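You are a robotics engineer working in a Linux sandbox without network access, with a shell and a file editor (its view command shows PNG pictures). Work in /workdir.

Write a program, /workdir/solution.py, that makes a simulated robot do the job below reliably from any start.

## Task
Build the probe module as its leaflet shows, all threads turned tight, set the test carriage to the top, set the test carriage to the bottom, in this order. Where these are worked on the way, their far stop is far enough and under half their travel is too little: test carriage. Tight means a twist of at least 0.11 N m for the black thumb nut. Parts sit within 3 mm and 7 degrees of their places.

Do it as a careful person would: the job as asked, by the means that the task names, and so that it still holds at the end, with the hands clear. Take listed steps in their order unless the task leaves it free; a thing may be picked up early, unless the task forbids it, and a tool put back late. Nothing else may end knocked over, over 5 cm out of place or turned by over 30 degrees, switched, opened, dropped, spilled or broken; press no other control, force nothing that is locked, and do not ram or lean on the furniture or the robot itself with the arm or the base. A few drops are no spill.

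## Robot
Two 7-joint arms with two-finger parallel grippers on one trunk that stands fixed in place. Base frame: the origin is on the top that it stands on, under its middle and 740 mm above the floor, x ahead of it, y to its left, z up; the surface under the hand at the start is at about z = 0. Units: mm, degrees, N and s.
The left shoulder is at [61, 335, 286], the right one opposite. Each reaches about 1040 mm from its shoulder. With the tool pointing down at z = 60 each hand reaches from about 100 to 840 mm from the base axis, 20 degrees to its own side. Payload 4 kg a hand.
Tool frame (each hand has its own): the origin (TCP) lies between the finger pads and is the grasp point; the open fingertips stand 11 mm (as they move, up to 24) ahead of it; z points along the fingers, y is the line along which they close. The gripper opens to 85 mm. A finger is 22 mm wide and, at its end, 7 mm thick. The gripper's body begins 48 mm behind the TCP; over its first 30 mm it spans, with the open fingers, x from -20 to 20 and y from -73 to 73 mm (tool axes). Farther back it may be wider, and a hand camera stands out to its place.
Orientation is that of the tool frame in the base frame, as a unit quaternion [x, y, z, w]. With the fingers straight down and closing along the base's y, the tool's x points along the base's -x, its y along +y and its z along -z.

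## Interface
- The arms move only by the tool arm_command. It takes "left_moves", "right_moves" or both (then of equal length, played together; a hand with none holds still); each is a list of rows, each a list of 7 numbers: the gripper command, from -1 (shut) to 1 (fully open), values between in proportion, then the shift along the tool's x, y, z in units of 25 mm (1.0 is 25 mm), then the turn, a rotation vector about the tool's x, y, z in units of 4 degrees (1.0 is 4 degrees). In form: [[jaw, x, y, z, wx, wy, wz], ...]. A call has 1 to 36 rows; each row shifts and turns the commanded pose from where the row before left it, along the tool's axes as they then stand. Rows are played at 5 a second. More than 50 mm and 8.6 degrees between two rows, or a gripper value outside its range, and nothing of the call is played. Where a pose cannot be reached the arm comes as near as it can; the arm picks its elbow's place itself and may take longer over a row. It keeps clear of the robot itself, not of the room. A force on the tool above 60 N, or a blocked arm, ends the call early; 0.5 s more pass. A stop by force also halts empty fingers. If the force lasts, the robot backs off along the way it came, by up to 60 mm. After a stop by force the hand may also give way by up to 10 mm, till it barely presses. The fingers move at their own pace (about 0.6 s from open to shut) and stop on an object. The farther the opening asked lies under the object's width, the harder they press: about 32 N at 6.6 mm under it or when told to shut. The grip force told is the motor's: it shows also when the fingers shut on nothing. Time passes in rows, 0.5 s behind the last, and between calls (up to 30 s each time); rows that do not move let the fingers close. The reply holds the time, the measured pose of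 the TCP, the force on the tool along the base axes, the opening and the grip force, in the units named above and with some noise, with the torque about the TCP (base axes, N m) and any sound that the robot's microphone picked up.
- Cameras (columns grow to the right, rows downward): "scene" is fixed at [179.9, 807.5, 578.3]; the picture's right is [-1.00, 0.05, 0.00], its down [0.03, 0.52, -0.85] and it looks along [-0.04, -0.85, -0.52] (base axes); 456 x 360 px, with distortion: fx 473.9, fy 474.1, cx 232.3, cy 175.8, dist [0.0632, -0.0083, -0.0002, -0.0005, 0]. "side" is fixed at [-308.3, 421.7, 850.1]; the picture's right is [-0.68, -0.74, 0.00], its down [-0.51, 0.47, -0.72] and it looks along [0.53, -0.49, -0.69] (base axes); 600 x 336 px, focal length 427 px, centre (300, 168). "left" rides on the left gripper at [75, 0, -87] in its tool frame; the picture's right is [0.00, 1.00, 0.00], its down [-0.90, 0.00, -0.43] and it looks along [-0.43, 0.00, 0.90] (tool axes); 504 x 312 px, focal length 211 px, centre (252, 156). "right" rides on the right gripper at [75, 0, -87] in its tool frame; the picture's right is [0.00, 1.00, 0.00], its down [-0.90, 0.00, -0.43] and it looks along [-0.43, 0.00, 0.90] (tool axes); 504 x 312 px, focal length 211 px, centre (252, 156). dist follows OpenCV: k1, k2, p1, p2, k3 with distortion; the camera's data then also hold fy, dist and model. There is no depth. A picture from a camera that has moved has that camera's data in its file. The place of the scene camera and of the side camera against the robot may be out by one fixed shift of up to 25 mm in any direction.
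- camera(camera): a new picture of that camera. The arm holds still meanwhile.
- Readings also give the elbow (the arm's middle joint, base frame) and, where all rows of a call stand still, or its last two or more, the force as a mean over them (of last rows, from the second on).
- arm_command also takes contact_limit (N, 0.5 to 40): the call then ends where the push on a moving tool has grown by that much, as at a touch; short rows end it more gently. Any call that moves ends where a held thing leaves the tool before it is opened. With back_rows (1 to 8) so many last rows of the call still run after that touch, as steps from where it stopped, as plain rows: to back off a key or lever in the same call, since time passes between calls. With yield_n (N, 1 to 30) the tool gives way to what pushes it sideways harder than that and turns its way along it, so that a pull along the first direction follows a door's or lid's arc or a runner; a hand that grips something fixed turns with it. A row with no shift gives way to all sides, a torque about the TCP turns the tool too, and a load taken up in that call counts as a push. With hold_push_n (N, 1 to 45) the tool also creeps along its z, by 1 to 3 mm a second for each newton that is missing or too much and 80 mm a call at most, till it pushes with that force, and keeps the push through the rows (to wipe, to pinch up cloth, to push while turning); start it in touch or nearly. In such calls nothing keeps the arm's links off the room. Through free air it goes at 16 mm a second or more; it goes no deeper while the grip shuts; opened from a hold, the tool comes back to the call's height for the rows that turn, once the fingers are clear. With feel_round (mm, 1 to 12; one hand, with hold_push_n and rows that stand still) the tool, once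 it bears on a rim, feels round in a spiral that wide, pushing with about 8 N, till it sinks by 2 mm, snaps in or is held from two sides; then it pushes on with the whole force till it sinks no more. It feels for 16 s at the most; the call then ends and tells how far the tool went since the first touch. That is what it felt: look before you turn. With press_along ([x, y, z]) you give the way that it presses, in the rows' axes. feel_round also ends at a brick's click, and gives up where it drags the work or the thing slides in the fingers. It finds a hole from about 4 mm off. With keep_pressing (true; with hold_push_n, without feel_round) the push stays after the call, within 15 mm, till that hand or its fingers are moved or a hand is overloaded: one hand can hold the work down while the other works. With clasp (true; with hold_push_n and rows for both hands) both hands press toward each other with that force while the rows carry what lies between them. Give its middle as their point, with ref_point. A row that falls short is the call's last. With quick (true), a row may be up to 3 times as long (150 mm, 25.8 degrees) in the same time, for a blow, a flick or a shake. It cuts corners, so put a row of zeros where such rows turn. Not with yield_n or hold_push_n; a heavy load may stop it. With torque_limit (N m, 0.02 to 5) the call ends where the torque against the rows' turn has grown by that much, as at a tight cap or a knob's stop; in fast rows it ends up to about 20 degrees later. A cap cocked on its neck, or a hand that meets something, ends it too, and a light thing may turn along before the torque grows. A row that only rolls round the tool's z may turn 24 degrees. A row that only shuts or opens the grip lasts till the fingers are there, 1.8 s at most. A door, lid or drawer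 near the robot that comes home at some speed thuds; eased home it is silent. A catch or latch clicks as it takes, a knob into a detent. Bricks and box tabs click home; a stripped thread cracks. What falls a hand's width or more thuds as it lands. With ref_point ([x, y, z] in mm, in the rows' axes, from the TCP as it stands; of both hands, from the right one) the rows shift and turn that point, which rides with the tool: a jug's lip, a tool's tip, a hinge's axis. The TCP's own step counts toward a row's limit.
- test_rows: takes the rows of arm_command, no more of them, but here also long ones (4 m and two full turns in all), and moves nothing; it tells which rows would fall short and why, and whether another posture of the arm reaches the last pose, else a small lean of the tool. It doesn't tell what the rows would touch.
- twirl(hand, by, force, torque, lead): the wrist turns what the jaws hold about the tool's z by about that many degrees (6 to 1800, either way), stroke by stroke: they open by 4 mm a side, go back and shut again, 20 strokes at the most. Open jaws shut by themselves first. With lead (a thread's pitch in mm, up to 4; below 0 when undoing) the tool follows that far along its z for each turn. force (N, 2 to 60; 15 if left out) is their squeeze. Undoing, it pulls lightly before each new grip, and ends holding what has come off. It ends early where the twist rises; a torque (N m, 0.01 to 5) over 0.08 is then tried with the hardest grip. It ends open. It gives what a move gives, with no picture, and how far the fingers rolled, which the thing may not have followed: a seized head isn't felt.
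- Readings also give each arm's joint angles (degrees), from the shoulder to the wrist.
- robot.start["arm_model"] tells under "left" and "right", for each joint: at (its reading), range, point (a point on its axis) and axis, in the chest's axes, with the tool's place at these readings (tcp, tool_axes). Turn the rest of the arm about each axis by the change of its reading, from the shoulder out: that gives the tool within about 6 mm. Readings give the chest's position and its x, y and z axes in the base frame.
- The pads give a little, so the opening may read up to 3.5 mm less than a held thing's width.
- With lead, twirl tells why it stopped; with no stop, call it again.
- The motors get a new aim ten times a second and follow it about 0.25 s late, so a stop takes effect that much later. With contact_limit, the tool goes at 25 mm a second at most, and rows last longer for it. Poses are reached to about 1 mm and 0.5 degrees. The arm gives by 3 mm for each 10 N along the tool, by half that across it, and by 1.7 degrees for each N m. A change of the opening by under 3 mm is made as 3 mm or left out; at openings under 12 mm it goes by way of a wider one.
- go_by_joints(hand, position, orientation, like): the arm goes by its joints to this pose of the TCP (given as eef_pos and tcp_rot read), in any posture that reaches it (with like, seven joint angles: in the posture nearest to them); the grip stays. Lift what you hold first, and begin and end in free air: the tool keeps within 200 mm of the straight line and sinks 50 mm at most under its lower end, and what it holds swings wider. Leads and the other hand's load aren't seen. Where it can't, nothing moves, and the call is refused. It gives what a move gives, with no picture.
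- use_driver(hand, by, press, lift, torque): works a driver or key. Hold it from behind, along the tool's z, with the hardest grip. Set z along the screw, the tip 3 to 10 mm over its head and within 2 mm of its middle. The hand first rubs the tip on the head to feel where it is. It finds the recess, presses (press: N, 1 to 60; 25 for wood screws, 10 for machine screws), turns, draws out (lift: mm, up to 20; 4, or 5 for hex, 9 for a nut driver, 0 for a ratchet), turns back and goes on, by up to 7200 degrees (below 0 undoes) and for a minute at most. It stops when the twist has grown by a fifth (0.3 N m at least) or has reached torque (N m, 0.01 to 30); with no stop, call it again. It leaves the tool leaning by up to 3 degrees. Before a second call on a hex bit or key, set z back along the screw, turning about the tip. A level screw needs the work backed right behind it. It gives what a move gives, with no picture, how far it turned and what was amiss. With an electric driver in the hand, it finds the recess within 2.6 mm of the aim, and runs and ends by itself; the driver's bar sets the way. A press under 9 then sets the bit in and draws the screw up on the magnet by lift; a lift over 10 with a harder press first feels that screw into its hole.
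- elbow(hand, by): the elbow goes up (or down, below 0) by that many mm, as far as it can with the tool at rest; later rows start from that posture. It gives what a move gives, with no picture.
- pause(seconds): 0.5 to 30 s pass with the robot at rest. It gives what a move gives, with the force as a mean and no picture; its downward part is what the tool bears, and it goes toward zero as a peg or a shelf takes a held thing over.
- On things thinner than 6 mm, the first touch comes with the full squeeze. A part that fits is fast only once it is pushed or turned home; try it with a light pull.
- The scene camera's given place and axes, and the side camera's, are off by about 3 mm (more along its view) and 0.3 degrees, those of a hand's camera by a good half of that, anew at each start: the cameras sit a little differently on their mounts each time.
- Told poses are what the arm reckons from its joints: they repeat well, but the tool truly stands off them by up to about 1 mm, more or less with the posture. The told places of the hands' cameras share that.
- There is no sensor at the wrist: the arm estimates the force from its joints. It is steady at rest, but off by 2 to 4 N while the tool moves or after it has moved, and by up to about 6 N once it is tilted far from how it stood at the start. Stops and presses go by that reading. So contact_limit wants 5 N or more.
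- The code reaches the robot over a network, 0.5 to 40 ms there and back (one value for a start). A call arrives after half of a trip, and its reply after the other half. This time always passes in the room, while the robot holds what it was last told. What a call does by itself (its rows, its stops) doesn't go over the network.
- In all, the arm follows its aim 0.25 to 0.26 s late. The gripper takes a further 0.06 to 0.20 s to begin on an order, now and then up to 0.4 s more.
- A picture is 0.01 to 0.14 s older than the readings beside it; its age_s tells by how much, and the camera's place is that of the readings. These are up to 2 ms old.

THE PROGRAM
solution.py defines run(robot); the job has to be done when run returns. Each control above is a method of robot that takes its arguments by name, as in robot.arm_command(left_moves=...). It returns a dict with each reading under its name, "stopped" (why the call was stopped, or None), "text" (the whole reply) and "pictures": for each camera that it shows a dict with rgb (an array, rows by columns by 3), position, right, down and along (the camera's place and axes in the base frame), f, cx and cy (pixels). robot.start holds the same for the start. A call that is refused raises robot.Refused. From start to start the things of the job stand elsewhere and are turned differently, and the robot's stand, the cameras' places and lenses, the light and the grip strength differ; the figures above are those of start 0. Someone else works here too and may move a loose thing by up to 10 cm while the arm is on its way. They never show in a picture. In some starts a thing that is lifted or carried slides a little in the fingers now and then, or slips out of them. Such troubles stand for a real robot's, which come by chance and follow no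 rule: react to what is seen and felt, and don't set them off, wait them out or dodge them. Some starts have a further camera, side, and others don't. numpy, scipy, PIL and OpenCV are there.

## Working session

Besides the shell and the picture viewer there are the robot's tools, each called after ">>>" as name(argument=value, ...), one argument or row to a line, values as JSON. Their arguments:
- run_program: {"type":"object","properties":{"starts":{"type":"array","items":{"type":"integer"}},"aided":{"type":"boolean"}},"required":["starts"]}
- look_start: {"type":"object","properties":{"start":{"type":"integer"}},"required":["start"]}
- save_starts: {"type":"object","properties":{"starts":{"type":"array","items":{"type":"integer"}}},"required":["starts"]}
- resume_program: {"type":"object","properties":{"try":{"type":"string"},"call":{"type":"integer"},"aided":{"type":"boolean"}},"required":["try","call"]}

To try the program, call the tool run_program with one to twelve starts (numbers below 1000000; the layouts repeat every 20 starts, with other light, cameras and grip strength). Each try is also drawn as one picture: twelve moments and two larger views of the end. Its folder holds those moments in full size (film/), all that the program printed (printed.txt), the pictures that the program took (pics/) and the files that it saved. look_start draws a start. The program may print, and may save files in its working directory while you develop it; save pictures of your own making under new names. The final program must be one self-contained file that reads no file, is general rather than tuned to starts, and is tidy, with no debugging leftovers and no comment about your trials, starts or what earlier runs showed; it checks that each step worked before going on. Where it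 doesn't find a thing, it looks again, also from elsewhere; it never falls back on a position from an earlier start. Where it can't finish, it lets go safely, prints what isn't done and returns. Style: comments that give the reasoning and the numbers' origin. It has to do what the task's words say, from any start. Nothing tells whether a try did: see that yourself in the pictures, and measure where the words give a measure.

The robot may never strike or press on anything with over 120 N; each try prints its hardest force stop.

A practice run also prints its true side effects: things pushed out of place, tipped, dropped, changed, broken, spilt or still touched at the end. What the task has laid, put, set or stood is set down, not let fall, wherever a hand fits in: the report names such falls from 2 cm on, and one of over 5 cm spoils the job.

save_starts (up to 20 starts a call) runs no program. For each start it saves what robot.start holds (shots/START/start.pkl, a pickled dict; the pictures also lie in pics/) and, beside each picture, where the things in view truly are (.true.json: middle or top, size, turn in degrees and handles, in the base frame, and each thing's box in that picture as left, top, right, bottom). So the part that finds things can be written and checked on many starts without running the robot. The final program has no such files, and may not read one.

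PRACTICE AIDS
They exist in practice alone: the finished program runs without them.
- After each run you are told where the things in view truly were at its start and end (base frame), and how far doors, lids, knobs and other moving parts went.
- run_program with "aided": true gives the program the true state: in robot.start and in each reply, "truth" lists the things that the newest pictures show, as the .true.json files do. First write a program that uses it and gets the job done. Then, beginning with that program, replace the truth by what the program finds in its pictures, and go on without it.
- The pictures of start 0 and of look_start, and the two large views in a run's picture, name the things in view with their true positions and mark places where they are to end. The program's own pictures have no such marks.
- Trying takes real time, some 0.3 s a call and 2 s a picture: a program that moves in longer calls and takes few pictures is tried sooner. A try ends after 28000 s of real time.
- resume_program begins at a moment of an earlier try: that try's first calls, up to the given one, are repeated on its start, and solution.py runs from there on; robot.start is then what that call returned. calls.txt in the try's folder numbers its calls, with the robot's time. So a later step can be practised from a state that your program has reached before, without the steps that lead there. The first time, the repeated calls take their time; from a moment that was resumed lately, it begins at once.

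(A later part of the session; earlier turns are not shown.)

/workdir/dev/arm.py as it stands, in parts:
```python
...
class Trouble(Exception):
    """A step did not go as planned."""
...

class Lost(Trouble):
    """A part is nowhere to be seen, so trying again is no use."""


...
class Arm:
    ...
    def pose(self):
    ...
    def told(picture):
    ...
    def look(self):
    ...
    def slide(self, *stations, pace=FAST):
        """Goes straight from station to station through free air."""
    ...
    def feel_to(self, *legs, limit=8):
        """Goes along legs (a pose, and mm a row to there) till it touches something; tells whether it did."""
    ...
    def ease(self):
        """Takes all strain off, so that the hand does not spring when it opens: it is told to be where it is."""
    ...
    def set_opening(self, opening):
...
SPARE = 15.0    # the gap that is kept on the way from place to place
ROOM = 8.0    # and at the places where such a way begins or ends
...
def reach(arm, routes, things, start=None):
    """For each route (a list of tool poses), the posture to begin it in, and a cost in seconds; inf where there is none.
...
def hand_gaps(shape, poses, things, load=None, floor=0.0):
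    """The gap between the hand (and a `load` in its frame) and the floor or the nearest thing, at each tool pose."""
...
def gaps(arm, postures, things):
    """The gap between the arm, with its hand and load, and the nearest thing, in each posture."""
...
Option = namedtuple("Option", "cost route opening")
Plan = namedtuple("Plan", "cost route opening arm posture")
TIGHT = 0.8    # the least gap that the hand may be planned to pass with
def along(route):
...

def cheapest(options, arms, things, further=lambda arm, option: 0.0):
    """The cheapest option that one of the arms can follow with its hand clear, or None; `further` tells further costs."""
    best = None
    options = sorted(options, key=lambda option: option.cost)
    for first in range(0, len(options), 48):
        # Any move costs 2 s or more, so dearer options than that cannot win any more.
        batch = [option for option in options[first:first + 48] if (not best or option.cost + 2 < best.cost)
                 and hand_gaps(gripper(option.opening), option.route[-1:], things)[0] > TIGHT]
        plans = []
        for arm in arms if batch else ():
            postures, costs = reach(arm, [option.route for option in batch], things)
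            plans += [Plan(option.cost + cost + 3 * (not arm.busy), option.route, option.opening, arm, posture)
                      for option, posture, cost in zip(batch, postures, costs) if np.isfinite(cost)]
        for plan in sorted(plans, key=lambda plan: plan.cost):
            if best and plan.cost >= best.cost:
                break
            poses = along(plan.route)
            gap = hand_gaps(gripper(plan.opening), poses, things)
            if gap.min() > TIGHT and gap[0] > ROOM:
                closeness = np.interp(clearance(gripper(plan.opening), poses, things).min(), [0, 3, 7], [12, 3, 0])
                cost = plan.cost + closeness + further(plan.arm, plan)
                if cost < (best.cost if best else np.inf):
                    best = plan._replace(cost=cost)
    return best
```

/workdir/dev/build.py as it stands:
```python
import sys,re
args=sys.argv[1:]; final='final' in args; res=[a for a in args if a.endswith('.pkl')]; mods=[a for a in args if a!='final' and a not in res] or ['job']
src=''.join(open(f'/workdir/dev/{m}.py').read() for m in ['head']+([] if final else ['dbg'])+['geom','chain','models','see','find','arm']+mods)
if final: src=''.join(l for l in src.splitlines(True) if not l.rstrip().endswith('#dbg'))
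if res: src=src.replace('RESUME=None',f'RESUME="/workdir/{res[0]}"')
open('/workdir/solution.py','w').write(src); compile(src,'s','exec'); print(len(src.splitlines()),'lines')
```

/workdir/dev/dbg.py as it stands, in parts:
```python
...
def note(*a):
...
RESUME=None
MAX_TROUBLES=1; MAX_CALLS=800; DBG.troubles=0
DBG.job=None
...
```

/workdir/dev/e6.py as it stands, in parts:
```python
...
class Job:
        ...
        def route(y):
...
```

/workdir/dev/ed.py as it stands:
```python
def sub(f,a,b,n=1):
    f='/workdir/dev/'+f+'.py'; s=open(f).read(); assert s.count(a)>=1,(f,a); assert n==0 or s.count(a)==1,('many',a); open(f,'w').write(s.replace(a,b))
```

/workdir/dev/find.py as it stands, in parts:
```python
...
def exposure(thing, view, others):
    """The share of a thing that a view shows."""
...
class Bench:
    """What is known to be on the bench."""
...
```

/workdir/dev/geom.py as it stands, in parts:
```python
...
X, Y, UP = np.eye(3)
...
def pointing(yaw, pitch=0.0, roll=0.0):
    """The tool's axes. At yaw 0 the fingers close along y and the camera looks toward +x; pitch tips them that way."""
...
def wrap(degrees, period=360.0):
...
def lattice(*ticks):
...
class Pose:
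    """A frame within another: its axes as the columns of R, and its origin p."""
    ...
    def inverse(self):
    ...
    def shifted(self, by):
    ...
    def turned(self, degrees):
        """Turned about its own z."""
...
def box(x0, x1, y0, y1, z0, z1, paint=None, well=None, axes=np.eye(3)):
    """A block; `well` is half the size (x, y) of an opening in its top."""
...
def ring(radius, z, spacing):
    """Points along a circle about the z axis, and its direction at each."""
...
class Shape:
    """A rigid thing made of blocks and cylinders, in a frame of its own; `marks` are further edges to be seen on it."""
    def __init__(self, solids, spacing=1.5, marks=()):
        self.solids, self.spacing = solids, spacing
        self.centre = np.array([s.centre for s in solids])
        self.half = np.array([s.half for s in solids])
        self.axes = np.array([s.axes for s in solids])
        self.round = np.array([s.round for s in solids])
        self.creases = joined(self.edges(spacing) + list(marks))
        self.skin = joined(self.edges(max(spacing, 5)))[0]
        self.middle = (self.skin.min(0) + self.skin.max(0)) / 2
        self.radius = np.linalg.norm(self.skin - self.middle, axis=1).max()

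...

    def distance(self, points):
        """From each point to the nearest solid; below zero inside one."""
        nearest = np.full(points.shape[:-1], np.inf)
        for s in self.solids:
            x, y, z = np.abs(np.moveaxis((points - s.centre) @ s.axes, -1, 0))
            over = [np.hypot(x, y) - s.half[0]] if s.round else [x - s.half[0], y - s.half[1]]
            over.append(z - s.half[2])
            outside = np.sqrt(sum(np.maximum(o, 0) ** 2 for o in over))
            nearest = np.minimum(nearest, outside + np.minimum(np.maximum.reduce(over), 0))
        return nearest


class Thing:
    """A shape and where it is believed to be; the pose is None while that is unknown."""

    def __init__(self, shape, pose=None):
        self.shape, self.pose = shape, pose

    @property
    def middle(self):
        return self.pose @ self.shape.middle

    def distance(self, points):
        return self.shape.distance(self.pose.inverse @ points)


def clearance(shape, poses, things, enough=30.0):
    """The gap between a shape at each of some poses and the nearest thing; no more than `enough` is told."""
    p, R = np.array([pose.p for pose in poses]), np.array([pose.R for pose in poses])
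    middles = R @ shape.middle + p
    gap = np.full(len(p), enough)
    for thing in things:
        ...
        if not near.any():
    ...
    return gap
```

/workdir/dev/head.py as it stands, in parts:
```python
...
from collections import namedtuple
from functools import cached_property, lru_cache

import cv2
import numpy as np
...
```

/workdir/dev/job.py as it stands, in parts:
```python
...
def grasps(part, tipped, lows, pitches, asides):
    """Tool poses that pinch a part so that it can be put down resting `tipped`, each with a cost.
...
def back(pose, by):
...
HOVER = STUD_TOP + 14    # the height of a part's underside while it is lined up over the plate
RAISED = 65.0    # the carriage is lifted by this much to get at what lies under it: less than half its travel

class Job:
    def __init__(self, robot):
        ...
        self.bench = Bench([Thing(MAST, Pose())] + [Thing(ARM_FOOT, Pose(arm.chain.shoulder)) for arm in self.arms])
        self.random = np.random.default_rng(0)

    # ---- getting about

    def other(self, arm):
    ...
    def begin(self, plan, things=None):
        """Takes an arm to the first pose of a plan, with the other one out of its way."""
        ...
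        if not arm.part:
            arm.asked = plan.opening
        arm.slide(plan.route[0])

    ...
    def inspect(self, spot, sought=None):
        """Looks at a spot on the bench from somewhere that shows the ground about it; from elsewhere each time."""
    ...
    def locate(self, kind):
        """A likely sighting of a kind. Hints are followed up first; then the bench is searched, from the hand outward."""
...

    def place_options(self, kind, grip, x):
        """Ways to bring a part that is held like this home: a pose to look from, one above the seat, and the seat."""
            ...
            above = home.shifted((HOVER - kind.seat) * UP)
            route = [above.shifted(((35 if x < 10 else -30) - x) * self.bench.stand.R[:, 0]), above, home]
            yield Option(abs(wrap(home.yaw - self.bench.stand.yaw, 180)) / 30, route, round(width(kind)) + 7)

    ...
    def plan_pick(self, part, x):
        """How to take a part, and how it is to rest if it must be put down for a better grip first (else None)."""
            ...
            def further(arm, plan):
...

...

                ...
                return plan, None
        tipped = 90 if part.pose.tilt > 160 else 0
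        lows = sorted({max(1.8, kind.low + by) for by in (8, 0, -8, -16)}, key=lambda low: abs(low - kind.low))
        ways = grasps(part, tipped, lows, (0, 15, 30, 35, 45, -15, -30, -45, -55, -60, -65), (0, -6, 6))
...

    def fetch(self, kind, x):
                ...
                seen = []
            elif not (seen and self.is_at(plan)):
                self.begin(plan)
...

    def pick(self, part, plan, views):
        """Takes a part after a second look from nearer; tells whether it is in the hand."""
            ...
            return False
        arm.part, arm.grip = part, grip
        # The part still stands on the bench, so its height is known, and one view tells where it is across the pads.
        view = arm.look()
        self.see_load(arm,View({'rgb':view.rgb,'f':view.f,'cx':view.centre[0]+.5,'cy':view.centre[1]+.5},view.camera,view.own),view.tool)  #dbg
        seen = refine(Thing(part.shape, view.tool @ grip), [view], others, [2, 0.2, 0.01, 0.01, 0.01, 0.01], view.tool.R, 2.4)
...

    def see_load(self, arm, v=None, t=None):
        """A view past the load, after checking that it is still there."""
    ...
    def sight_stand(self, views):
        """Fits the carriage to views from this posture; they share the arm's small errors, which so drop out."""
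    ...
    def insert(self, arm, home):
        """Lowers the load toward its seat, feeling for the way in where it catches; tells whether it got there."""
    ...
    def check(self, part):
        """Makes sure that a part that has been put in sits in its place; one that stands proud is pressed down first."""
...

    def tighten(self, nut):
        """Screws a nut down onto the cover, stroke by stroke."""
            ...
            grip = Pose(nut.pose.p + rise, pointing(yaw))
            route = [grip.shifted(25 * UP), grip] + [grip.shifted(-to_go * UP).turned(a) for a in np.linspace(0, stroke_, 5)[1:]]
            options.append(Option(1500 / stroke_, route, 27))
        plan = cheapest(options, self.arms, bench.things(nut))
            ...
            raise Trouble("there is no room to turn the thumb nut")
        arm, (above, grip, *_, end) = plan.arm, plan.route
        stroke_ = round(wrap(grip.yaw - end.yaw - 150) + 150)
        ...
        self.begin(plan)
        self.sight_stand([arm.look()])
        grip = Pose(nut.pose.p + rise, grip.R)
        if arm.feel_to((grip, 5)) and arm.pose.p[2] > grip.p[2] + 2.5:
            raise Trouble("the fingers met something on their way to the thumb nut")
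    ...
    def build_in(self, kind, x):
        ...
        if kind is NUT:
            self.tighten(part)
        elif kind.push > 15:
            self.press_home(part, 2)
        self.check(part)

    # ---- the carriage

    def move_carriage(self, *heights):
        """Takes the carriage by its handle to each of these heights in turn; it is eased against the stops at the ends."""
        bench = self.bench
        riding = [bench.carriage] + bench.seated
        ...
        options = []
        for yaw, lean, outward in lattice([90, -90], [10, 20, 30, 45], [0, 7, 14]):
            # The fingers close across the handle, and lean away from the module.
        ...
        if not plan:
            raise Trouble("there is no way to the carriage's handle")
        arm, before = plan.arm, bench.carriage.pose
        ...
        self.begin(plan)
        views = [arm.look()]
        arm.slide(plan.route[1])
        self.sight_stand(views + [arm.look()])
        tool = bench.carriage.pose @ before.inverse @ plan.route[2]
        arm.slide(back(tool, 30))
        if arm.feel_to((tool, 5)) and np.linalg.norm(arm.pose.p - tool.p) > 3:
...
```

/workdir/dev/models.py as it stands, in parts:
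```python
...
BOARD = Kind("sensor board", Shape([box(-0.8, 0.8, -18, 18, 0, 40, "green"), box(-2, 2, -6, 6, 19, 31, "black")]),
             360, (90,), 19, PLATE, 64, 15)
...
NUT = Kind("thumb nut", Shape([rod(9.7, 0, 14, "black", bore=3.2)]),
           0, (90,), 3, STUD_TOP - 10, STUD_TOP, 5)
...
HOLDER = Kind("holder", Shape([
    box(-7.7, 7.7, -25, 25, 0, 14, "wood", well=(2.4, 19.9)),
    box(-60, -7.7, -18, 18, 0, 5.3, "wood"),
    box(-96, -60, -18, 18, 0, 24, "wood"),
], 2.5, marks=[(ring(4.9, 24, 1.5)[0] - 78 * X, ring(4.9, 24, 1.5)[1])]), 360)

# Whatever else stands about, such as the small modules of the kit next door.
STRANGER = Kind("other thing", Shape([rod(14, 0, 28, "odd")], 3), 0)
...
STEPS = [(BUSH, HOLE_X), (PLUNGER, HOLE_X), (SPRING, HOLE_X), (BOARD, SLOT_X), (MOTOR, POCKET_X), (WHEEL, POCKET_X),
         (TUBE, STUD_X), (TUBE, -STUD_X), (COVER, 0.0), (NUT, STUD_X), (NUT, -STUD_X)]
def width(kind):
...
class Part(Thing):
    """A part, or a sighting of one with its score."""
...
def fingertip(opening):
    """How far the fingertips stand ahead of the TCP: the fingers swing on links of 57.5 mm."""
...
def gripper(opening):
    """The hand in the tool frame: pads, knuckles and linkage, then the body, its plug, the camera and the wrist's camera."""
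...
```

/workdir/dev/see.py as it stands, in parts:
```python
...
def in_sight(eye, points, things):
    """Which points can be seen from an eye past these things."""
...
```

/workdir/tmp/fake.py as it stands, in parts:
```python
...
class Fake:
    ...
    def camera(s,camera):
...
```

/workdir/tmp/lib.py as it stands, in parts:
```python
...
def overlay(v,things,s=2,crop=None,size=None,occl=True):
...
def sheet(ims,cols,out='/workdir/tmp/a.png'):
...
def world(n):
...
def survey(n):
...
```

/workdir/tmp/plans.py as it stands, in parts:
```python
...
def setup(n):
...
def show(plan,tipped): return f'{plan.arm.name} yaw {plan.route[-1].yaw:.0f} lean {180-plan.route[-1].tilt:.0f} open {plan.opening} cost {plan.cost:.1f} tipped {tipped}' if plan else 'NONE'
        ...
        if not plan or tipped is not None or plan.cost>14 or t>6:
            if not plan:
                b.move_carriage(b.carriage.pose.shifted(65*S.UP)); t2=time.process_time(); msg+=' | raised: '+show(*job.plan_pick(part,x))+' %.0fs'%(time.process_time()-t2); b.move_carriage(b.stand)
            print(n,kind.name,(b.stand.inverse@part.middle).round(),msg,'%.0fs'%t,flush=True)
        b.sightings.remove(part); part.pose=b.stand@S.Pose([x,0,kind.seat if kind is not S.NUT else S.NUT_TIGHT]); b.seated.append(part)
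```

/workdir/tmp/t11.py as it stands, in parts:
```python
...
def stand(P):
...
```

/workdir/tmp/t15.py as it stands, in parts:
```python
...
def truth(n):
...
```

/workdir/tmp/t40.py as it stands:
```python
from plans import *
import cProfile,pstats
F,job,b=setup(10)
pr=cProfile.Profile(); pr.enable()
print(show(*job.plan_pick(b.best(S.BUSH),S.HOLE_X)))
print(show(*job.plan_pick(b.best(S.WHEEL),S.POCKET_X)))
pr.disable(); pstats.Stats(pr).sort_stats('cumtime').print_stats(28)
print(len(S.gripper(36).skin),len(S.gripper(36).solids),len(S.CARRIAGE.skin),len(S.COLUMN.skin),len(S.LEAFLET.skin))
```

```bash
cd /workdir/dev; cat > /tmp/e.py <<'E'
import sys; sys.path.insert(0,'/workdir/dev')
from ed import sub
s=open('/workdir/dev/geom.py').read()
def cut(a,b,new):
    global s
    i=s.index(a); j=s.index(b,i) if b else len(s); s=s[:i]+new+s[j:]
cut("    def distance(self, points):\n        \"\"\"From each","class Thing",'''    def distance(self, points, enough=1e6):
        """From each point to the nearest solid, below zero inside one; no more than `enough` is told."""
        flat = points.reshape(-1, 3).T
        near = (np.abs(flat - self.middle[:, None]) < self.extent[:, None] + enough).all(0)
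        local = self.axes.transpose(2, 0, 1).reshape(-1, 3) @ flat[:, near]
        x, y, z = np.abs(local.reshape(3, len(self.solids), -1) - np.einsum("mi,mij->jm", self.centre, self.axes)[..., None])
        x[self.round], y[self.round] = np.sqrt(x[self.round] ** 2 + y[self.round] ** 2), -1e6
        x, y, z = (v - half[:, None] for v, half in zip((x, y, z), self.half.T))
        outside = np.sqrt(np.maximum(x, 0) ** 2 + np.maximum(y, 0) ** 2 + np.maximum(z, 0) ** 2)
        gap = np.full(len(near), float(enough))
        gap[near] = (outside + np.minimum(np.maximum(np.maximum(x, y), z), 0)).min(0, initial=enough)
        return gap.reshape(points.shape[:-1])


''')
cut("def clearance(",None,'''def clearance(shape, poses, things, enough=16.0):
    """The gap between a shape at each of some poses and the nearest thing; no more than `enough` is told."""
    p, R = np.array([pose.p for pose in poses]), np.array([pose.R for pose in poses])
    gap = np.full(len(p), enough)
    for thing in things:
        # In the shape's frame, the thing's middle tells whether it can be near at all.
        middles = ((thing.middle - p)[:, None] @ R)[:, 0]
        near = shape.distance(middles) < thing.shape.radius + enough
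        if near.any():
            # Two solids come nearest on an edge of one or the other, so each one's edges are tried against the other.
            shift, spin = ((p[near] - thing.pose.p) @ thing.pose.R)[:, None], thing.pose.R.T @ R[near]
            mine = thing.shape.distance(shape.skin @ spin.transpose(0, 2, 1) + shift, enough).min(1)
            theirs = shape.distance((thing.shape.skin - shift) @ spin, enough).min(1)
            gap[near] = np.minimum(gap[near], np.minimum(mine, theirs))
    return gap
''')
s=s.replace("        self.radius = np.linalg.norm(self.skin","        self.extent = np.ptp(self.skin, axis=0) / 2 + 1\n        self.radius = np.linalg.norm(self.skin")
open('/workdir/dev/geom.py','w').write(s)
s=open('/workdir/dev/arm.py').read()
cut("def cheapest(",None,'''def cheapest(options, arms, things, further=lambda arm, option: 0.0):
    """The cheapest option that one of the arms can follow with its hand clear, or None; `further` tells further costs."""
    best, worthwhile = None, np.inf
    options = sorted(options, key=lambda option: option.cost)
    for first in range(0, len(options), 48):
        batch = []
        for opening in {option.opening for option in options[first:first + 48]}:
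            alike = [option for option in options[first:first + 48] if option.opening == opening and option.cost < worthwhile]
            if alike:
                batch += compress(alike, hand_gaps(gripper(opening), [option.route[-1] for option in alike], things) > TIGHT)
        plans = []
        for arm in arms if batch else ():
            postures, costs = reach(arm, [option.route for option in batch], things)
            plans += [(option, Plan(option.cost + cost + 3 * (not arm.busy), option.route, option.opening, arm, posture))
                      for option, posture, cost in zip(batch, postures, costs) if np.isfinite(cost)]
        for option, plan in sorted(plans, key=lambda pair: pair[1].cost):
            if best and plan.cost >= best.cost or option.cost >= worthwhile:
                continue
            hand, poses = gripper(plan.opening), along(plan.route)
            gap = clearance(hand, poses, things)
            if gap.min() > TIGHT and gap[0] > ROOM and hand_gaps(hand, poses, []).min() > TIGHT:
                cost = plan.cost + np.interp(gap.min(), [0, 3, 7], [12, 3, 0]) + further(plan.arm, plan)
                if cost < (best.cost if best else np.inf):
                    # A dearer option is not likely to save more than half of what this one costs in getting there.
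                    best, worthwhile = plan._replace(cost=cost), (option.cost + cost) / 2
    return best
''')
open('/workdir/dev/arm.py','w').write(s)
sub('head',"from functools import cached_property, lru_cache\n","from functools import cached_property, lru_cache\nfrom itertools import compress\n")
E
python /tmp/e.py; cd ..; python dev/build.py; cd tmp; export OMP_NUM_THREADS=1 OPENBLAS_NUM_THREADS=1; python t40.py | cut -c1-150 | head -30
```

```text
1931 lines
right yaw -31 lean 0 open 36 cost 14.2 tipped None
left yaw 100 lean 0 open 35 cost 9.2 tipped None
         933558 function calls (932285 primitive calls) in 3.614 seconds

   Ordered by: cumulative time
   List reduced from 247 to 28 due to restriction <28>

   ncalls  tottime  percall  cumtime  percall filename:lineno(function)
        2    0.003    0.002    3.609    1.804 /workdir/solution.py:1476(plan_pick)
        2    0.003    0.002    3.601    1.800 /workdir/solution.py:1481(attempt)
     30/2    0.016    0.001    3.433    1.716 /workdir/solution.py:1259(cheapest)
      519    0.365    0.001    2.044    0.004 /workdir/solution.py:271(clearance)
    10606    1.179    0.000    1.826    0.000 /workdir/solution.py:243(distance)
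      101    0.006    0.000    1.498    0.015 /workdir/solution.py:1486(further)
       28    0.000    0.000    1.013    0.036 /workdir/solution.py:1507(<lambda>)
       28    0.003    0.000    1.013    0.036 /workdir/solution.py:1457(plan_place)
       52    0.010    0.000    0.803    0.015 /workdir/solution.py:1169(reach)
      163    0.005    0.000    0.649    0.004 /workdir/solution.py:1192(hand_gaps)
    54549    0.484    0.000    0.484    0.000 {method 'reduce' of 'numpy.ufunc' objects}
       52    0.010    0.000    0.469    0.009 /workdir/solution.py:328(postures)
       52    0.097    0.002    0.407    0.008 /workdir/solution.py:317(settle)
    10606    0.007    0.000    0.395    0.000 {method 'all' of 'numpy.ndarray' objects}
       52    0.004    0.000    0.310    0.006 /workdir/solution.py:1160(limb_gaps)
      500    0.002    0.000    0.258    0.001 /workdir/solution.py:267(distance)
      356    0.003    0.000    0.233    0.001 /workdir/solution.py:1255(along)
      312    0.135    0.000    0.231    0.001 /workdir/solution.py:305(forward)
      712    0.080    0.000    0.229    0.000 /workdir/solution.py:127(way_to)
    27701    0.152    0.000    0.174    0.000 /workdir/solution.py:98(__matmul__)
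6258/5013    0.002    0.000    0.163    0.000 {built-in method builtins.max}
```

```bash
cd /workdir/dev; python - <<'E'
from ed import sub
sub('arm',"gaps(arm, spares, things) > SPARE + 1]","gaps(arm, spares, things) > SPARE]")
E
cd ..; python dev/build.py; cd tmp; export OMP_NUM_THREADS=1 OPENBLAS_NUM_THREADS=1; cat > t41.py <<'E'
from lib import *
ims=[]
for n,name in ((3,'green sensor board'),(13,'green sensor board'),(5,'spacer tube')):
    W=world(n); V=survey(n)
    for t in truth(n):
        if t['name'] in(name,'wooden parts holder'): print(n,t['name'],(W['S'].inverse@np.array(t['centre'])),t['yaw'],t['tilt'],t['foot_top_z'])
    P=min([p for p in W['parts'] if p.t['name']==name],key=lambda p:np.linalg.norm(p.middle-W['S'].p))
    V=sorted(V,key=lambda v:-exposure(P,v,W['fixed'][:4])/np.linalg.norm(v.camera.p-P.middle))[:3]
    big=Thing(Shape([box(-60,60,-60,60,0,50)]),P.pose)
    ims+=[overlay(v,[],crop=big,size=400) for v in V]
sheet(ims,3)
E
python t41.py
```

```text
1931 lines
3 green sensor board [13. 50. 20.] -120.0 0 [0.0, 40.0]
3 wooden parts holder [-25.  72.  12.] -120.0 0 [0.0, 24.0]
13 green sensor board [-54.  67.  20.] -71.0 0 [0.0, 40.0]
13 wooden parts holder [-96.  53.  12.] -71.0 0 [0.0, 24.0]
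5 spacer tube [ 69. -52.  29.] -172.0 1 [0.0, 58.0]
5 spacer tube [  79. -119.   29.] 31.0 0 [0.0, 58.0]
```

View /workdir/tmp/a.png

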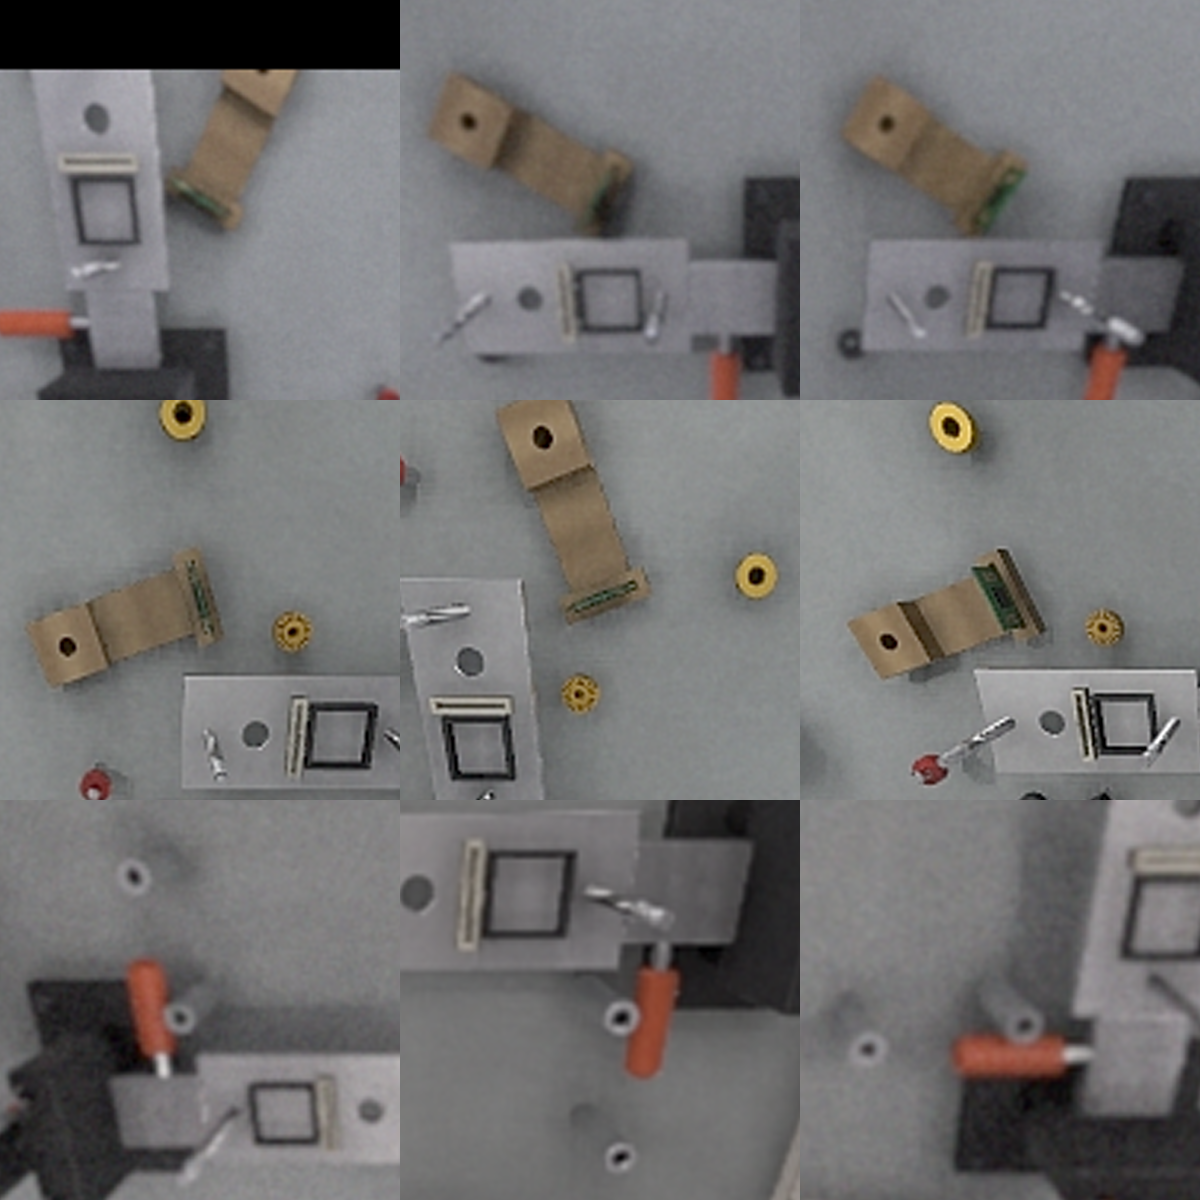

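```bash
cd /workdir/dev; cat > /tmp/e.py <<'E'
import sys; sys.path.insert(0,'/workdir/dev')
from ed import sub
s=open('/workdir/dev/job.py').read()
def cut(a,b,new):
    global s
    i=s.index(a); j=s.index(b,i); s=s[:i]+new+s[j:]
def rep(a,b):
    global s
    assert s.count(a)==1,a
    s=s.replace(a,b)
rep('''        tipped = 90 if part.pose.tilt > 160 else 0
''','''        if kind is BOARD and not part.lying:
            return None, None
        tipped = 90 if part.pose.tilt > 160 else 0
''')
cut("            if not plan:\n                stuck += 1","            elif not (seen",'''            if not plan:
                # It may only have been seen badly, so it is looked at again before room is made.
                stuck += 1
                if stuck > 1 and kind is BOARD and not part.lying and bench.raised < 10:
                    self.clear_holder(part)
                elif stuck > 1 and (bench.raised > 10 or bench.carriage.distance(part.middle) < 90):
                    self.move_carriage(RAISED if bench.raised < 10 else 0)
                self.inspect(part.middle, kind)
                seen = []
''')
cut("    def pick(self","        arm.asked = plan.opening\n        arm.slide(far, near)",'''    def take_hold(self, part, plan, views):
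        """Shuts the fingers on a part after a second look from nearer; tells whether it is between them."""
        arm, bench, kind = plan.arm, self.bench, part.kind
        far, near, tool = plan.route[:3]
        others, grip = bench.things(part), tool.inverse @ part.pose
''')
cut("        arm.part, arm.grip = part, grip\n","        self.see_load(arm,View",'''        arm.grip = grip
        return True

    def pick(self, part, plan, views):
        """Takes a part and lifts it clear; tells whether it is in the hand."""
        if not self.take_hold(part, plan, views):
            return False
        arm, kind, grip, others = plan.arm, part.kind, plan.arm.grip, self.bench.things(part)
        arm.part, tool = part, arm.aim
        far, near = back(tool, 120), back(tool, 50)
        # The part still stands on the bench, so its height is known, and one view tells where it is across the pads.
        view = arm.look()
''')
rep("    def see_load(self",'''    def slide_holder(self, shifts):
        """Slides the holder along the bench by the best of these shifts."""
        bench, holder = self.bench, self.locate(HOLDER)
        load = [part for part in bench.loose if part.kind is BOARD and holder.distance(part.middle) < 12]
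        things = bench.things(holder, *load)
        options = []
        for shift in shifts:
            room = clearance(holder.shape, along([holder.pose, holder.pose.shifted(shift)]), things)
            if room.min() > min(room[0], 4) - 0.5:
                for tool, cost in grasps(holder, 0, [HOLDER.low], range(-45, 46, 15), [0]):
                    route = [back(tool, 120), back(tool, 50), tool, tool.shifted(shift), back(tool.shifted(shift), 60)]
                    options.append(Option(cost + np.linalg.norm(shift) / 5, route, 50))
        plan = cheapest(options, self.arms, things)
        if not plan:
            raise Trouble("the holder cannot be moved")
        arm, shift = plan.arm, plan.route[3].p - plan.route[2].p
        note('HOLDER',holder.pose.p.round(),shift,arm.name,round(plan.cost,1))  #dbg
        self.begin(plan)
        if self.take_hold(holder, plan, [arm.look()]):
            before = arm.pose.p
            arm.feel_to((arm.aim.shifted(shift + 0.5 * UP), 4), limit=10)
            shift = (arm.pose.p - before) * [1, 1, 0]
            for part in (holder, *load):
                part.pose = part.pose.shifted(shift)
            bench.sightings.append(holder)
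            self.holder_shift = self.holder_shift + shift
            arm.ease()
            arm.set_opening(plan.opening)
            arm.slide(back(arm.aim, 60), pace=(15, 8))

    def clear_holder(self, board):
        """Slides the holder to where a hand has room to take the board straight from above."""
        things = [thing for thing in self.bench.things(board) if thing.shape is not HOLDER.shape]
        tools = [tool for tool, _ in grasps(board, 0, [BOARD.low], [0], [0])]
        shifts = lattice(np.arange(-120, 121, 10), np.arange(-120, 121, 10), [0])
        room = np.max([clearance(gripper(50), [tool.shifted(shift + z * UP) for shift in shifts for z in (0, 40, 80)], things)
                       .reshape(-1, 3).min(1) for tool in tools], 0)
        self.slide_holder(sorted(shifts[(room > 10) & shifts.any(1)], key=np.linalg.norm)[:40])

    def see_load(self''')
rep("        self.random = np.random.default_rng(0)\n","        self.random = np.random.default_rng(0)\n        self.holder_shift = np.zeros(3)    # how far the holder has been slid from its place\n")
rep('''        self.check(part)

''','''        self.check(part)
        # Within 50 mm of its place the holder counts as being there.
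        for _ in range(3):
            if np.linalg.norm(self.holder_shift) > 35:
                self.slide_holder([-self.holder_shift])

''')
open('/workdir/dev/job.py','w').write(s)
sub('models','''    box(-7.7, 7.7, -25, 25, 0, 14, "wood", well=(2.4, 19.9)),
    box(-60, -7.7, -18, 18, 0, 5.3, "wood"),
    box(-96, -60, -18, 18, 0, 24, "wood"),
], 2.5, marks=[(ring(4.9, 24, 1.5)[0] - 78 * X, ring(4.9, 24, 1.5)[1])]), 360)''','''    box(-96, -60, -18, 18, 0, 24, "wood"),
    box(-60, -7.7, -18, 18, 0, 5.3, "wood"),
    box(-7.7, 7.7, -25, 25, 0, 14, "wood", well=(2.4, 19.9)),
], 2.5, marks=[(ring(4.9, 24, 1.5)[0] - 78 * X, ring(4.9, 24, 1.5)[1])]), 360, (), 5)''')
E
python /tmp/e.py; cd ..; python dev/build.py; cd tmp; export OMP_NUM_THREADS=1 OPENBLAS_NUM_THREADS=1; cat > t42.py <<'E'
from plans import *
def upto(b,k):
    for kind,x in S.STEPS[:k]:
        part=b.best(kind); b.sightings.remove(part); part.pose=b.stand@S.Pose([x,0,kind.seat]); b.seated.append(part)
if __name__=='__main__':
  for n in (3,13):
    F,job,b=setup(n); upto(b,3); B=b.best(S.BOARD); print(show(*job.plan_pick(B,S.SLOT_X)))
    S.note=print; S.Bench.confirm=lambda *a:True; F.width=lambda a:36
    t=time.time(); job.clear_holder(B); print(time.time()-t, job.holder_shift); print(show(*job.plan_pick(B,S.SLOT_X)))
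    job.slide_holder([-job.holder_shift]); S.note=lambda *a:None
  F,job,b=setup(5); upto(b,7); T=[p for p in b.sightings if p.kind is S.TUBE]; print([p.middle for p in T])
  T=S.Part(S.TUBE,b.stand@S.Pose([68.9,-52,0]),.9); b.sightings=[p for p in b.sightings if p.kind is not S.TUBE]+[T]
  t=time.time(); plan,tp=job.plan_pick(T,S.STUD_X); print(show(plan,tp),time.time()-t, S.clearance(S.gripper(plan.opening),S.along(plan.route),b.things(T)),(plan.route[-1].inverse@T.pose).p)
  b.move_carriage(b.stand.shifted(65*S.UP)); t=time.time(); plan,tp=job.plan_pick(T,S.STUD_X); print(show(plan,tp),time.time()-t)
E
python t42.py
```

```text
1989 lines
NONE
HOLDER [358.  55.   0.] [ 0. 50.  0.] right 14.7
  shut 36.0 0.1 [-0. -0. -0.] [0. 0. 0.]
  ease [0. 0. 0.] [0. 0. 0.] [0. 0. 0.]
2.6927802562713623 [ 0. 50.  0.]
right yaw -30 lean 0 open 50 cost 2.8 tipped None
HOLDER [358. 105.   0.] [ -0. -50.   0.] right 10.3
  shut 36.0 0.1 [-0. -0. -0.] [0. 0. 0.]
  ease [0. 0. 0.] [0. 0. 0.] [0. 0. 0.]
NONE
HOLDER [241.  72.   0.] [ 0. 30.  0.] right 13.0
  shut 36.0 0.0 [-0. -0. -0.] [0. 0. 0.]
  ease [0. 0. 0.] [0. 0. 0.] [0. 0. 0.]
1.9314513206481934 [-0. 30.  0.]
right yaw 19 lean 0 open 50 cost 2.7 tipped None
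HOLDER [241. 102.   0.] [  0. -30.   0.] right 8.4
  shut 36.0 0.0 [-0. -0. -0.] [0. 0. 0.]
  ease [0. 0. 0.] [0. 0. 0.] [0. 0. 0.]
[array([374., -64.,  29.])]Traceback (most recent call last):
  File "/workdir/tmp/t42.py", line 13, in <module>
    t=time.time(); plan,tp=job.plan_pick(T,S.STUD_X); print(show(plan,tp),time.time()-t, S.clearance(S.gripper(plan.opening),S.along(plan.route),b.things(T)),(plan.route[-1].inverse@T.pose).p)
                                                                                                               ^^^^^^^^^^^^
AttributeError: 'NoneType' object has no attribute 'opening'
```

```bash
cd /workdir/tmp; export OMP_NUM_THREADS=1 OPENBLAS_NUM_THREADS=1; cat > t43.py <<'E'
from t42 import *
F,job,b=setup(5); upto(b,7)
T=S.Part(S.TUBE,b.stand@S.Pose([68.9,-52,0]),.9); b.sightings=[p for p in b.sightings if p.kind is not S.TUBE]+[T]
G=list(S.grasps(T,0,(12,20,28,36,44,50),(0,15,30,45,55,65,-15,-30,-45,-55,-65),(0,-3,3,-6,6,-8,8)))
print(len(G)); g=S.hand_gaps(S.gripper(22),[t for t,_ in G],b.things(T))
for i in np.argsort(-g)[:14]: t=G[i][0]; print(round(g[i],1),round(t.yaw),round(180-t.tilt),t.z,(t.inverse@(T.pose@np.array([0,0,t.p[2]-8]))),round(t.p[2]),round(G[i][1],1))
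print()
S.note=print; F.width=lambda a:16; S.Job.sight_stand=lambda *a:None
t=time.time()
try: job.move_carriage(65)
except S.Trouble as e: print(e)
print(time.time()-t)
b.move_carriage(b.stand.shifted(65*S.UP)); t=time.time(); plan,tp=job.plan_pick(T,S.STUD_X); print(show(plan,tp),time.time()-t)
E
python t43.py
```

```text
9696
6.2 -135 65 [ 0.6  0.6 -0.4] [ 0.8  0.  20.7] 32 16.0
4.9 -135 55 [ 0.6  0.6 -0.6] [ 4.8  0.  20.9] 35 15.0
4.9 -135 65 [ 0.6  0.6 -0.4] [-0.4  0.  18. ] 32 14.5
4.6 -135 65 [ 0.6  0.6 -0.4] [ 1.7  0.  22.5] 32 17.0
3.8 -135 65 [ 0.6  0.6 -0.4] [-1.7  0.  15.3] 32 13.0
3.5 -135 55 [ 0.6  0.6 -0.6] [ 3.7  0.  19.2] 35 14.0
2.3 -135 45 [ 0.5  0.5 -0.7] [ 7.2  0.  18.6] 37 13.0
2.3 45 45 [ 0.5  0.5 -0.7] [-7.2  0.  18.6] 37 13.0
2.2 -135 55 [ 0.6  0.6 -0.6] [ 2.   0.  16.8] 35 12.5
1.6 -135 65 [ 0.6  0.6 -0.4] [-3.   0.  12.6] 32 14.5
1.0 -150 45 [ 0.6  0.4 -0.7] [ 7.2  0.  18.6] 45 15.0
1.0 30 45 [ 0.6  0.4 -0.7] [-7.2  0.  18.6] 45 15.0
1.0 -150 55 [ 0.7  0.4 -0.6] [ 4.8  0.  20.9] 43 17.0
1.0 30 55 [ 0.7  0.4 -0.6] [-4.8  0.  20.9] 43 17.0

there is no way to the carriage's handle
1.1466596126556396
left yaw 60 lean 35 open 29 cost 18.9 tipped 0 7.446752309799194
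```

```bash
cd /workdir/tmp; export OMP_NUM_THREADS=1 OPENBLAS_NUM_THREADS=1; cat > t44.py <<'E'
from t42 import *
F,job,b=setup(5); upto(b,7)
T=S.Part(S.TUBE,b.stand@S.Pose([68.9,-52,0]),.9); b.sightings=[p for p in b.sightings if p.kind is not S.TUBE]+[T]
things=b.things(T); print([(p.kind.name,(b.stand.inverse@p.middle).round()) for p in b.loose],b.stand.p)
G=list(S.grasps(T,0,(18,22,26,30,34,42),(0,15,30,45,50,55,60,65,-15,-30,-45,-55,-65),(0,-3,3,-6,6,-8,8)))
g=S.hand_gaps(S.gripper(22),[t for t,_ in G],things)
for i in np.argsort(-g)[:22]:
    t=G[i][0]; route=[S.back(t,120),S.back(t,50),t]
    print(round(g[i],1),round(t.yaw),round(180-t.tilt),round(t.p[2]),'way',S.clearance(S.gripper(22),S.along(route),things).min().round(1),[(S.reach(a,[route],things)[1].round(1)) for a in job.arms],
      'shown',[S.in_sight(x@job.arms[0].mount.p,T.pose@T.shape.skin,things).mean().round(2) for x in route[:2]])
E
python t44.py
```

```text
bash:  5592 Killed                     python t44.py
```

```bash
cd /workdir/dev; python - <<'E'
from ed import sub
sub('geom','''    p, R = np.array([pose.p for pose in poses]), np.array([pose.R for pose in poses])
    gap = np.full(len(p), enough)''','''    if len(poses) > 40:
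        return np.concatenate([clearance(shape, poses[i:i + 40], things, enough) for i in range(0, len(poses), 40)])
    p, R = np.array([pose.p for pose in poses]), np.array([pose.R for pose in poses])
    gap = np.full(len(p), enough)''')
E
cd ..; python dev/build.py; cd tmp; export OMP_NUM_THREADS=1 OPENBLAS_NUM_THREADS=1; time python t44.py
```

```text
1991 lines
[('spacer tube', array([ 69., -52.,  29.])), ('cover', array([ -27., -226.,   30.])), ('thumb nut', array([  -2., -354.,    7.])), ('thumb nut', array([ 119., -219.,    7.])), ('holder', array([-154.,   71.,   12.]))] [295.  55.   0.]
1.9 -135 65 38 way 0.0 [array([inf]), array([inf])] shown [np.float64(1.0), np.float64(1.0)]
1.3 -150 45 47 way 1.3 [array([7.8]), array([inf])] shown [np.float64(1.0), np.float64(1.0)]
1.3 30 45 47 way 1.3 [array([3.3]), array([inf])] shown [np.float64(1.0), np.float64(1.0)]
1.1 30 50 46 way 1.1 [array([3.4]), array([inf])] shown [np.float64(1.0), np.float64(1.0)]
1.0 -135 65 38 way 0.5 [array([inf]), array([inf])] shown [np.float64(1.0), np.float64(1.0)]
1.0 -150 55 45 way 1.0 [array([9.7]), array([inf])] shown [np.float64(1.0), np.float64(1.0)]
1.0 30 55 45 way 1.0 [array([3.4]), array([inf])] shown [np.float64(1.0), np.float64(1.0)]
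0.8 -150 55 41 way 0.8 [array([9.8]), array([inf])] shown [np.float64(1.0), np.float64(1.0)]
0.8 30 55 41 way 0.8 [array([3.4]), array([inf])] shown [np.float64(1.0), np.float64(1.0)]
0.7 -150 65 42 way 0.7 [array([11.2]), array([inf])] shown [np.float64(1.0), np.float64(1.0)]
0.6 -150 45 43 way 0.6 [array([7.8]), array([inf])] shown [np.float64(1.0), np.float64(1.0)]
0.6 30 45 43 way 0.6 [array([3.3]), array([inf])] shown [np.float64(1.0), np.float64(1.0)]
0.2 -150 45 47 way 0.2 [array([7.8]), array([inf])] shown [np.float64(1.0), np.float64(1.0)]
0.2 30 45 47 way 0.2 [array([3.3]), array([inf])] shown [np.float64(1.0), np.float64(1.0)]
0.2 -150 65 42 way 0.2 [array([11.2]), array([inf])] shown [np.float64(1.0), np.float64(1.0)]
0.2 -135 55 41 way 0.2 [array([inf]), array([inf])] shown [np.float64(1.0), np.float64(1.0)]
0.1 30 50 42 way 0.1 [array([3.4]), array([inf])] shown [np.float64(1.0), np.float64(1.0)]
0.1 30 55 45 way 0.1 [array([3.4]), array([inf])] shown [np.float64(1.0), np.float64(1.0)]
0.1 -150 55 45 way 0.1 [array([9.7]), array([inf])] shown [np.float64(1.0), np.float64(1.0)]
0.1 0 15 68 way -28.0 [array([inf]), array([inf])] shown [np.float64(1.0), np.float64(1.0)]
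0.0 30 50 46 way 0.0 [array([3.4]), array([inf])] shown [np.float64(1.0), np.float64(1.0)]
-0.0 -135 65 38 way -0.0 [array([inf]), array([inf])] shown [np.float64(1.0), np.float64(1.0)]
real	0m8.964s
user	0m8.598s
sys	0m0.161s
```

```bash
cd /workdir/dev; cat > /tmp/e.py <<'E'
import sys; sys.path.insert(0,'/workdir/dev')
from ed import sub
s=open('/workdir/dev/job.py').read()
def cut(a,b,new):
    global s
    i=s.index(a); j=s.index(b,i); s=s[:i]+new+s[j:]
def rep(a,b):
    global s
    assert s.count(a)==1,a
    s=s.replace(a,b)
cut("            if not plan:\n                # It may only","            elif not (seen",'''            if not plan or plan.cost > AWKWARD and stuck < 2:
                # It may only have been seen badly, so it is looked at again before room is made.
                stuck += 1
                if stuck % 2 == 0:
                    self.make_room(part)
                self.inspect(part.middle, kind)
                seen = []
''')
rep("    def take_hold(self",'''    def make_room(self, part):
        """Gets the carriage out of the way of a part, or the board's holder out of the way of the carriage."""
        bench = self.bench
        with suppress(Blocked):
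            if bench.raised > 10:
                self.move_carriage(0)
            elif part.kind is BOARD and not part.lying:
                self.clear_holder(part)
            elif bench.carriage.distance(part.middle) < 90:
                self.move_carriage(RAISED)

    def take_hold(self''')
rep('raise Trouble("there is no way to the carriage','raise Blocked("there is no way to the carriage')
rep('raise Trouble("the holder cannot','raise Blocked("the holder cannot')
rep("[0, 7, 14]):","[0, 7, 14, 20]):")
rep("RAISED = 65.0 ","AWKWARD = 30.0    # a grasp that costs more than this is very flat or very tight\nRAISED = 65.0 ")
rep("(kind.low + by) for by in (8, 0, -8, -16)","(kind.low + by) for by in (8, 0, -8, -16)") if 0 else None
open('/workdir/dev/job.py','w').write(s)
sub('arm','class Lost(Trouble):','class Blocked(Trouble):\n    """No way was found to do something, and nothing has been moved."""\n\n\nclass Lost(Trouble):')
sub('head','from functools','from contextlib import suppress\nfrom functools')
sub('dbg','MAX_TROUBLES=1','MAX_TROUBLES=2')
E
python /tmp/e.py; cd ..; python dev/build.py; cd tmp; export OMP_NUM_THREADS=1 OPENBLAS_NUM_THREADS=1; cat > t45.py <<'E'
from t42 import *
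S.Job.sight_stand=lambda *a:None
F,job,b=setup(5); upto(b,5); S.note=print;  F.width=lambda a:16
job.move_carriage(65)
for n in (0,12):
    F,job,b=setup(n); upto(b,9); F.width=lambda a:19.5
    for x in(49,-49):
        nut=S.Part(S.NUT,b.stand@S.Pose([x,0,S.NUT.seat])); b.seated.append(nut)
        S.note=lambda *a:(print(*a) if 'stroke' not in a[0] else 0); t=time.time(); job.tighten(nut); print(time.time()-t,F.r['time'])
E
python t45.py
```

```text
2006 lines
CARRIAGE (65,) left 90 10 [ 84.  -80.7  66.2] 32 11.7 [53. 37. -0. 80.  6. 71. 34.]
  shut 16.0 [-0.  0. -0.] [0. 0. 0.]
  moved 65.0 False [0. 0. 0.] 16.0
  truth []
  truth []Traceback (most recent call last):
  File "/workdir/tmp/t45.py", line 9, in <module>
    S.note=lambda *a:(print(*a) if 'stroke' not in a[0] else 0); t=time.time(); job.tighten(nut); print(time.time()-t,F.r['time'])
                                                                                ~~~~~~~~~~~^^^^^
  File "/workdir/solution.py", line 1844, in tighten
    raise Trouble("there is no room to turn the thumb nut")
solution.Trouble: there is no room to turn the thumb nut
```

```bash
cd /workdir/tmp; export OMP_NUM_THREADS=1 OPENBLAS_NUM_THREADS=1; cat > t46.py <<'E'
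from t42 import *
F,job,b=setup(0); upto(b,9)
for x in (49,-49):
  for dz in (-6,0,20,25,40):
    print(x,dz,' '.join('%d:%.0f'%(y,S.clearance(S.gripper(27),[S.Pose(b.stand@np.array([x,0,122+3+S.fingertip(19.4)+dz]),S.pointing(y))],b.fixed)[0]) for y in np.arange(-180,180,15.)))
E
python t46.py
```

```text
49 -6 -180:-6 -165:-6 -150:-5 -135:-5 -120:-5 -105:5 -90:10 -75:13 -60:12 -45:12 -30:16 -15:16 0:16 15:16 30:16 45:12 60:12 75:13 90:10 105:5 120:-5 135:-5 150:-5 165:-6
49 0 -180:-6 -165:-6 -150:-3 -135:1 -120:1 -105:6 -90:10 -75:13 -60:12 -45:12 -30:12 -15:11 0:13 15:11 30:12 45:12 60:12 75:13 90:10 105:6 120:1 135:1 150:-3 165:-6
49 20 -180:-6 -165:-6 -150:-6 -135:3 -120:6 -105:6 -90:6 -75:6 -60:6 -45:7 -30:7 -15:6 0:8 15:6 30:7 45:7 60:6 75:6 90:6 105:6 120:6 135:3 150:-6 165:-6
49 25 -180:-6 -165:-10 -150:-11 -135:3 -120:1 -105:1 -90:1 -75:1 -60:1 -45:5 -30:7 -15:6 0:8 15:6 30:7 45:5 60:1 75:1 90:1 105:1 120:1 135:3 150:-11 165:-10
49 40 -180:-6 -165:-6 -150:-11 -135:3 -120:-1 -105:-3 -90:0 -75:-3 -60:-1 -45:5 -30:7 -15:6 0:8 15:6 30:7 45:5 60:-1 75:-3 90:0 105:-3 120:-1 135:3 150:-11 165:-6
-49 -6 -180:16 -165:16 -150:16 -135:16 -120:16 -105:16 -90:16 -75:16 -60:16 -45:16 -30:16 -15:16 0:16 15:16 30:16 45:16 60:16 75:16 90:16 105:16 120:16 135:16 150:16 165:16
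-49 0 -180:16 -165:16 -150:16 -135:16 -120:16 -105:16 -90:16 -75:16 -60:16 -45:16 -30:16 -15:16 0:16 15:16 30:16 45:16 60:16 75:16 90:16 105:16 120:16 135:16 150:16 165:16
-49 20 -180:16 -165:16 -150:16 -135:16 -120:16 -105:16 -90:16 -75:16 -60:16 -45:16 -30:16 -15:16 0:16 15:16 30:16 45:16 60:16 75:16 90:16 105:16 120:16 135:16 150:16 165:16
-49 25 -180:16 -165:16 -150:16 -135:16 -120:16 -105:16 -90:16 -75:16 -60:16 -45:16 -30:16 -15:16 0:16 15:16 30:16 45:16 60:16 75:16 90:16 105:16 120:16 135:16 150:16 165:16
-49 40 -180:16 -165:16 -150:16 -135:16 -120:16 -105:16 -90:16 -75:16 -60:16 -45:16 -30:16 -15:16 0:16 15:16 30:16 45:16 60:16 75:16 90:16 105:16 120:16 135:16 150:16 165:16
```

```bash
cd /workdir/dev; python - <<'E'
from ed import sub
sub('job','''            route = [grip.shifted(25 * UP), grip] + [grip.shifted(-to_go * UP).turned(a) for a in np.linspace(0, stroke_, 5)[1:]]
            options.append(Option(1500 / stroke_, route, 27))''','''            route = [self.vantage(grip.shifted(19 * UP)), grip.shifted(19 * UP), grip]
            route += [grip.shifted(-to_go * UP).turned(a) for a in np.linspace(0, stroke_, 5)[1:]]
            options.append(Option(1500 / stroke_, route, 27))''')
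sub('job',"arm, (above, grip, *_, end) = plan.arm, plan.route","arm, (_, above, grip, *_, end) = plan.arm, plan.route")
sub('job','''        self.sight_stand([arm.look()])
        grip = Pose(nut.pose.p + rise, grip.R)
''','''        views = [arm.look()]
        arm.slide(above)
        self.sight_stand(views + [arm.look()])
        grip = Pose(nut.pose.p + rise, grip.R)
''')
sub('job',"route = [above.shifted(((35 if x < 10 else -30) - x) * self.bench.stand.R[:, 0]), above, home]\n            yield Option(abs(wrap(home.yaw - self.bench.stand.yaw, 180)) / 30, route, round(width(kind)) + 7)",
 "cost = abs(wrap(home.yaw - self.bench.stand.yaw, 180)) / 30\n            yield Option(cost, [self.vantage(above, x), above, home], round(width(kind)) + 7)")
sub('job',"self.vantage(grip.shifted(19 * UP)),","self.vantage(grip.shifted(19 * UP), x),")
sub('job',"def tighten(self, nut):","def tighten(self, nut, x):")
sub('job',"self.tighten(part)","self.tighten(part, x)")
sub('job',"    def place_options(",'''    def vantage(self, above, x):
        """A pose for a first look at the plate, far enough from the one above the seat at x to give depth."""
        return above.shifted(((35 if x < 10 else -30) - x) * self.bench.stand.R[:, 0])

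    def place_options(''')
E
cd ..; python dev/build.py; cd tmp; export OMP_NUM_THREADS=1 OPENBLAS_NUM_THREADS=1; sed -i 's/job.tighten(nut)/job.tighten(nut,x)/' t45.py; python t45.py; cd ..
```

```text
2013 lines
CARRIAGE (65,) left 90 10 [ 84.  -80.7  66.2] 32 11.7 [53. 37. -0. 80.  6. 71. 34.]
  shut 16.0 [-0.  0. -0.] [0. 0. 0.]
  moved 65.0 False [0. 0. 0.] 16.0
  truth []
  truth []
TIGHTEN right 75 180 18.1 [ 19.  54. -82.  99.  55.  78. 143.]
1.1761715412139893 90.19993229485851
TIGHTEN right 60 180 13.2 [ 25.  39. -48.  93.  32.  63. 158.]
  back off [array([344.,  55., 168.]), array([319.,  55., 168.]), array([319.,  55., 193.])]
1.2484192848205566 179.49244909421608
TIGHTEN right 75 180 18.8 [ 16.  65. -92.  94.  65.  90. 145.]
1.127429485321045 90.70091216875005
TIGHTEN right 0 180 13.6 [ 24.  41. -46.  86.  31.  66. 104.]
  back off [array([394.,  55., 168.]), array([369.,  55., 168.]), array([369.,  55., 193.])]
1.2515361309051514 180.73842719531729
```

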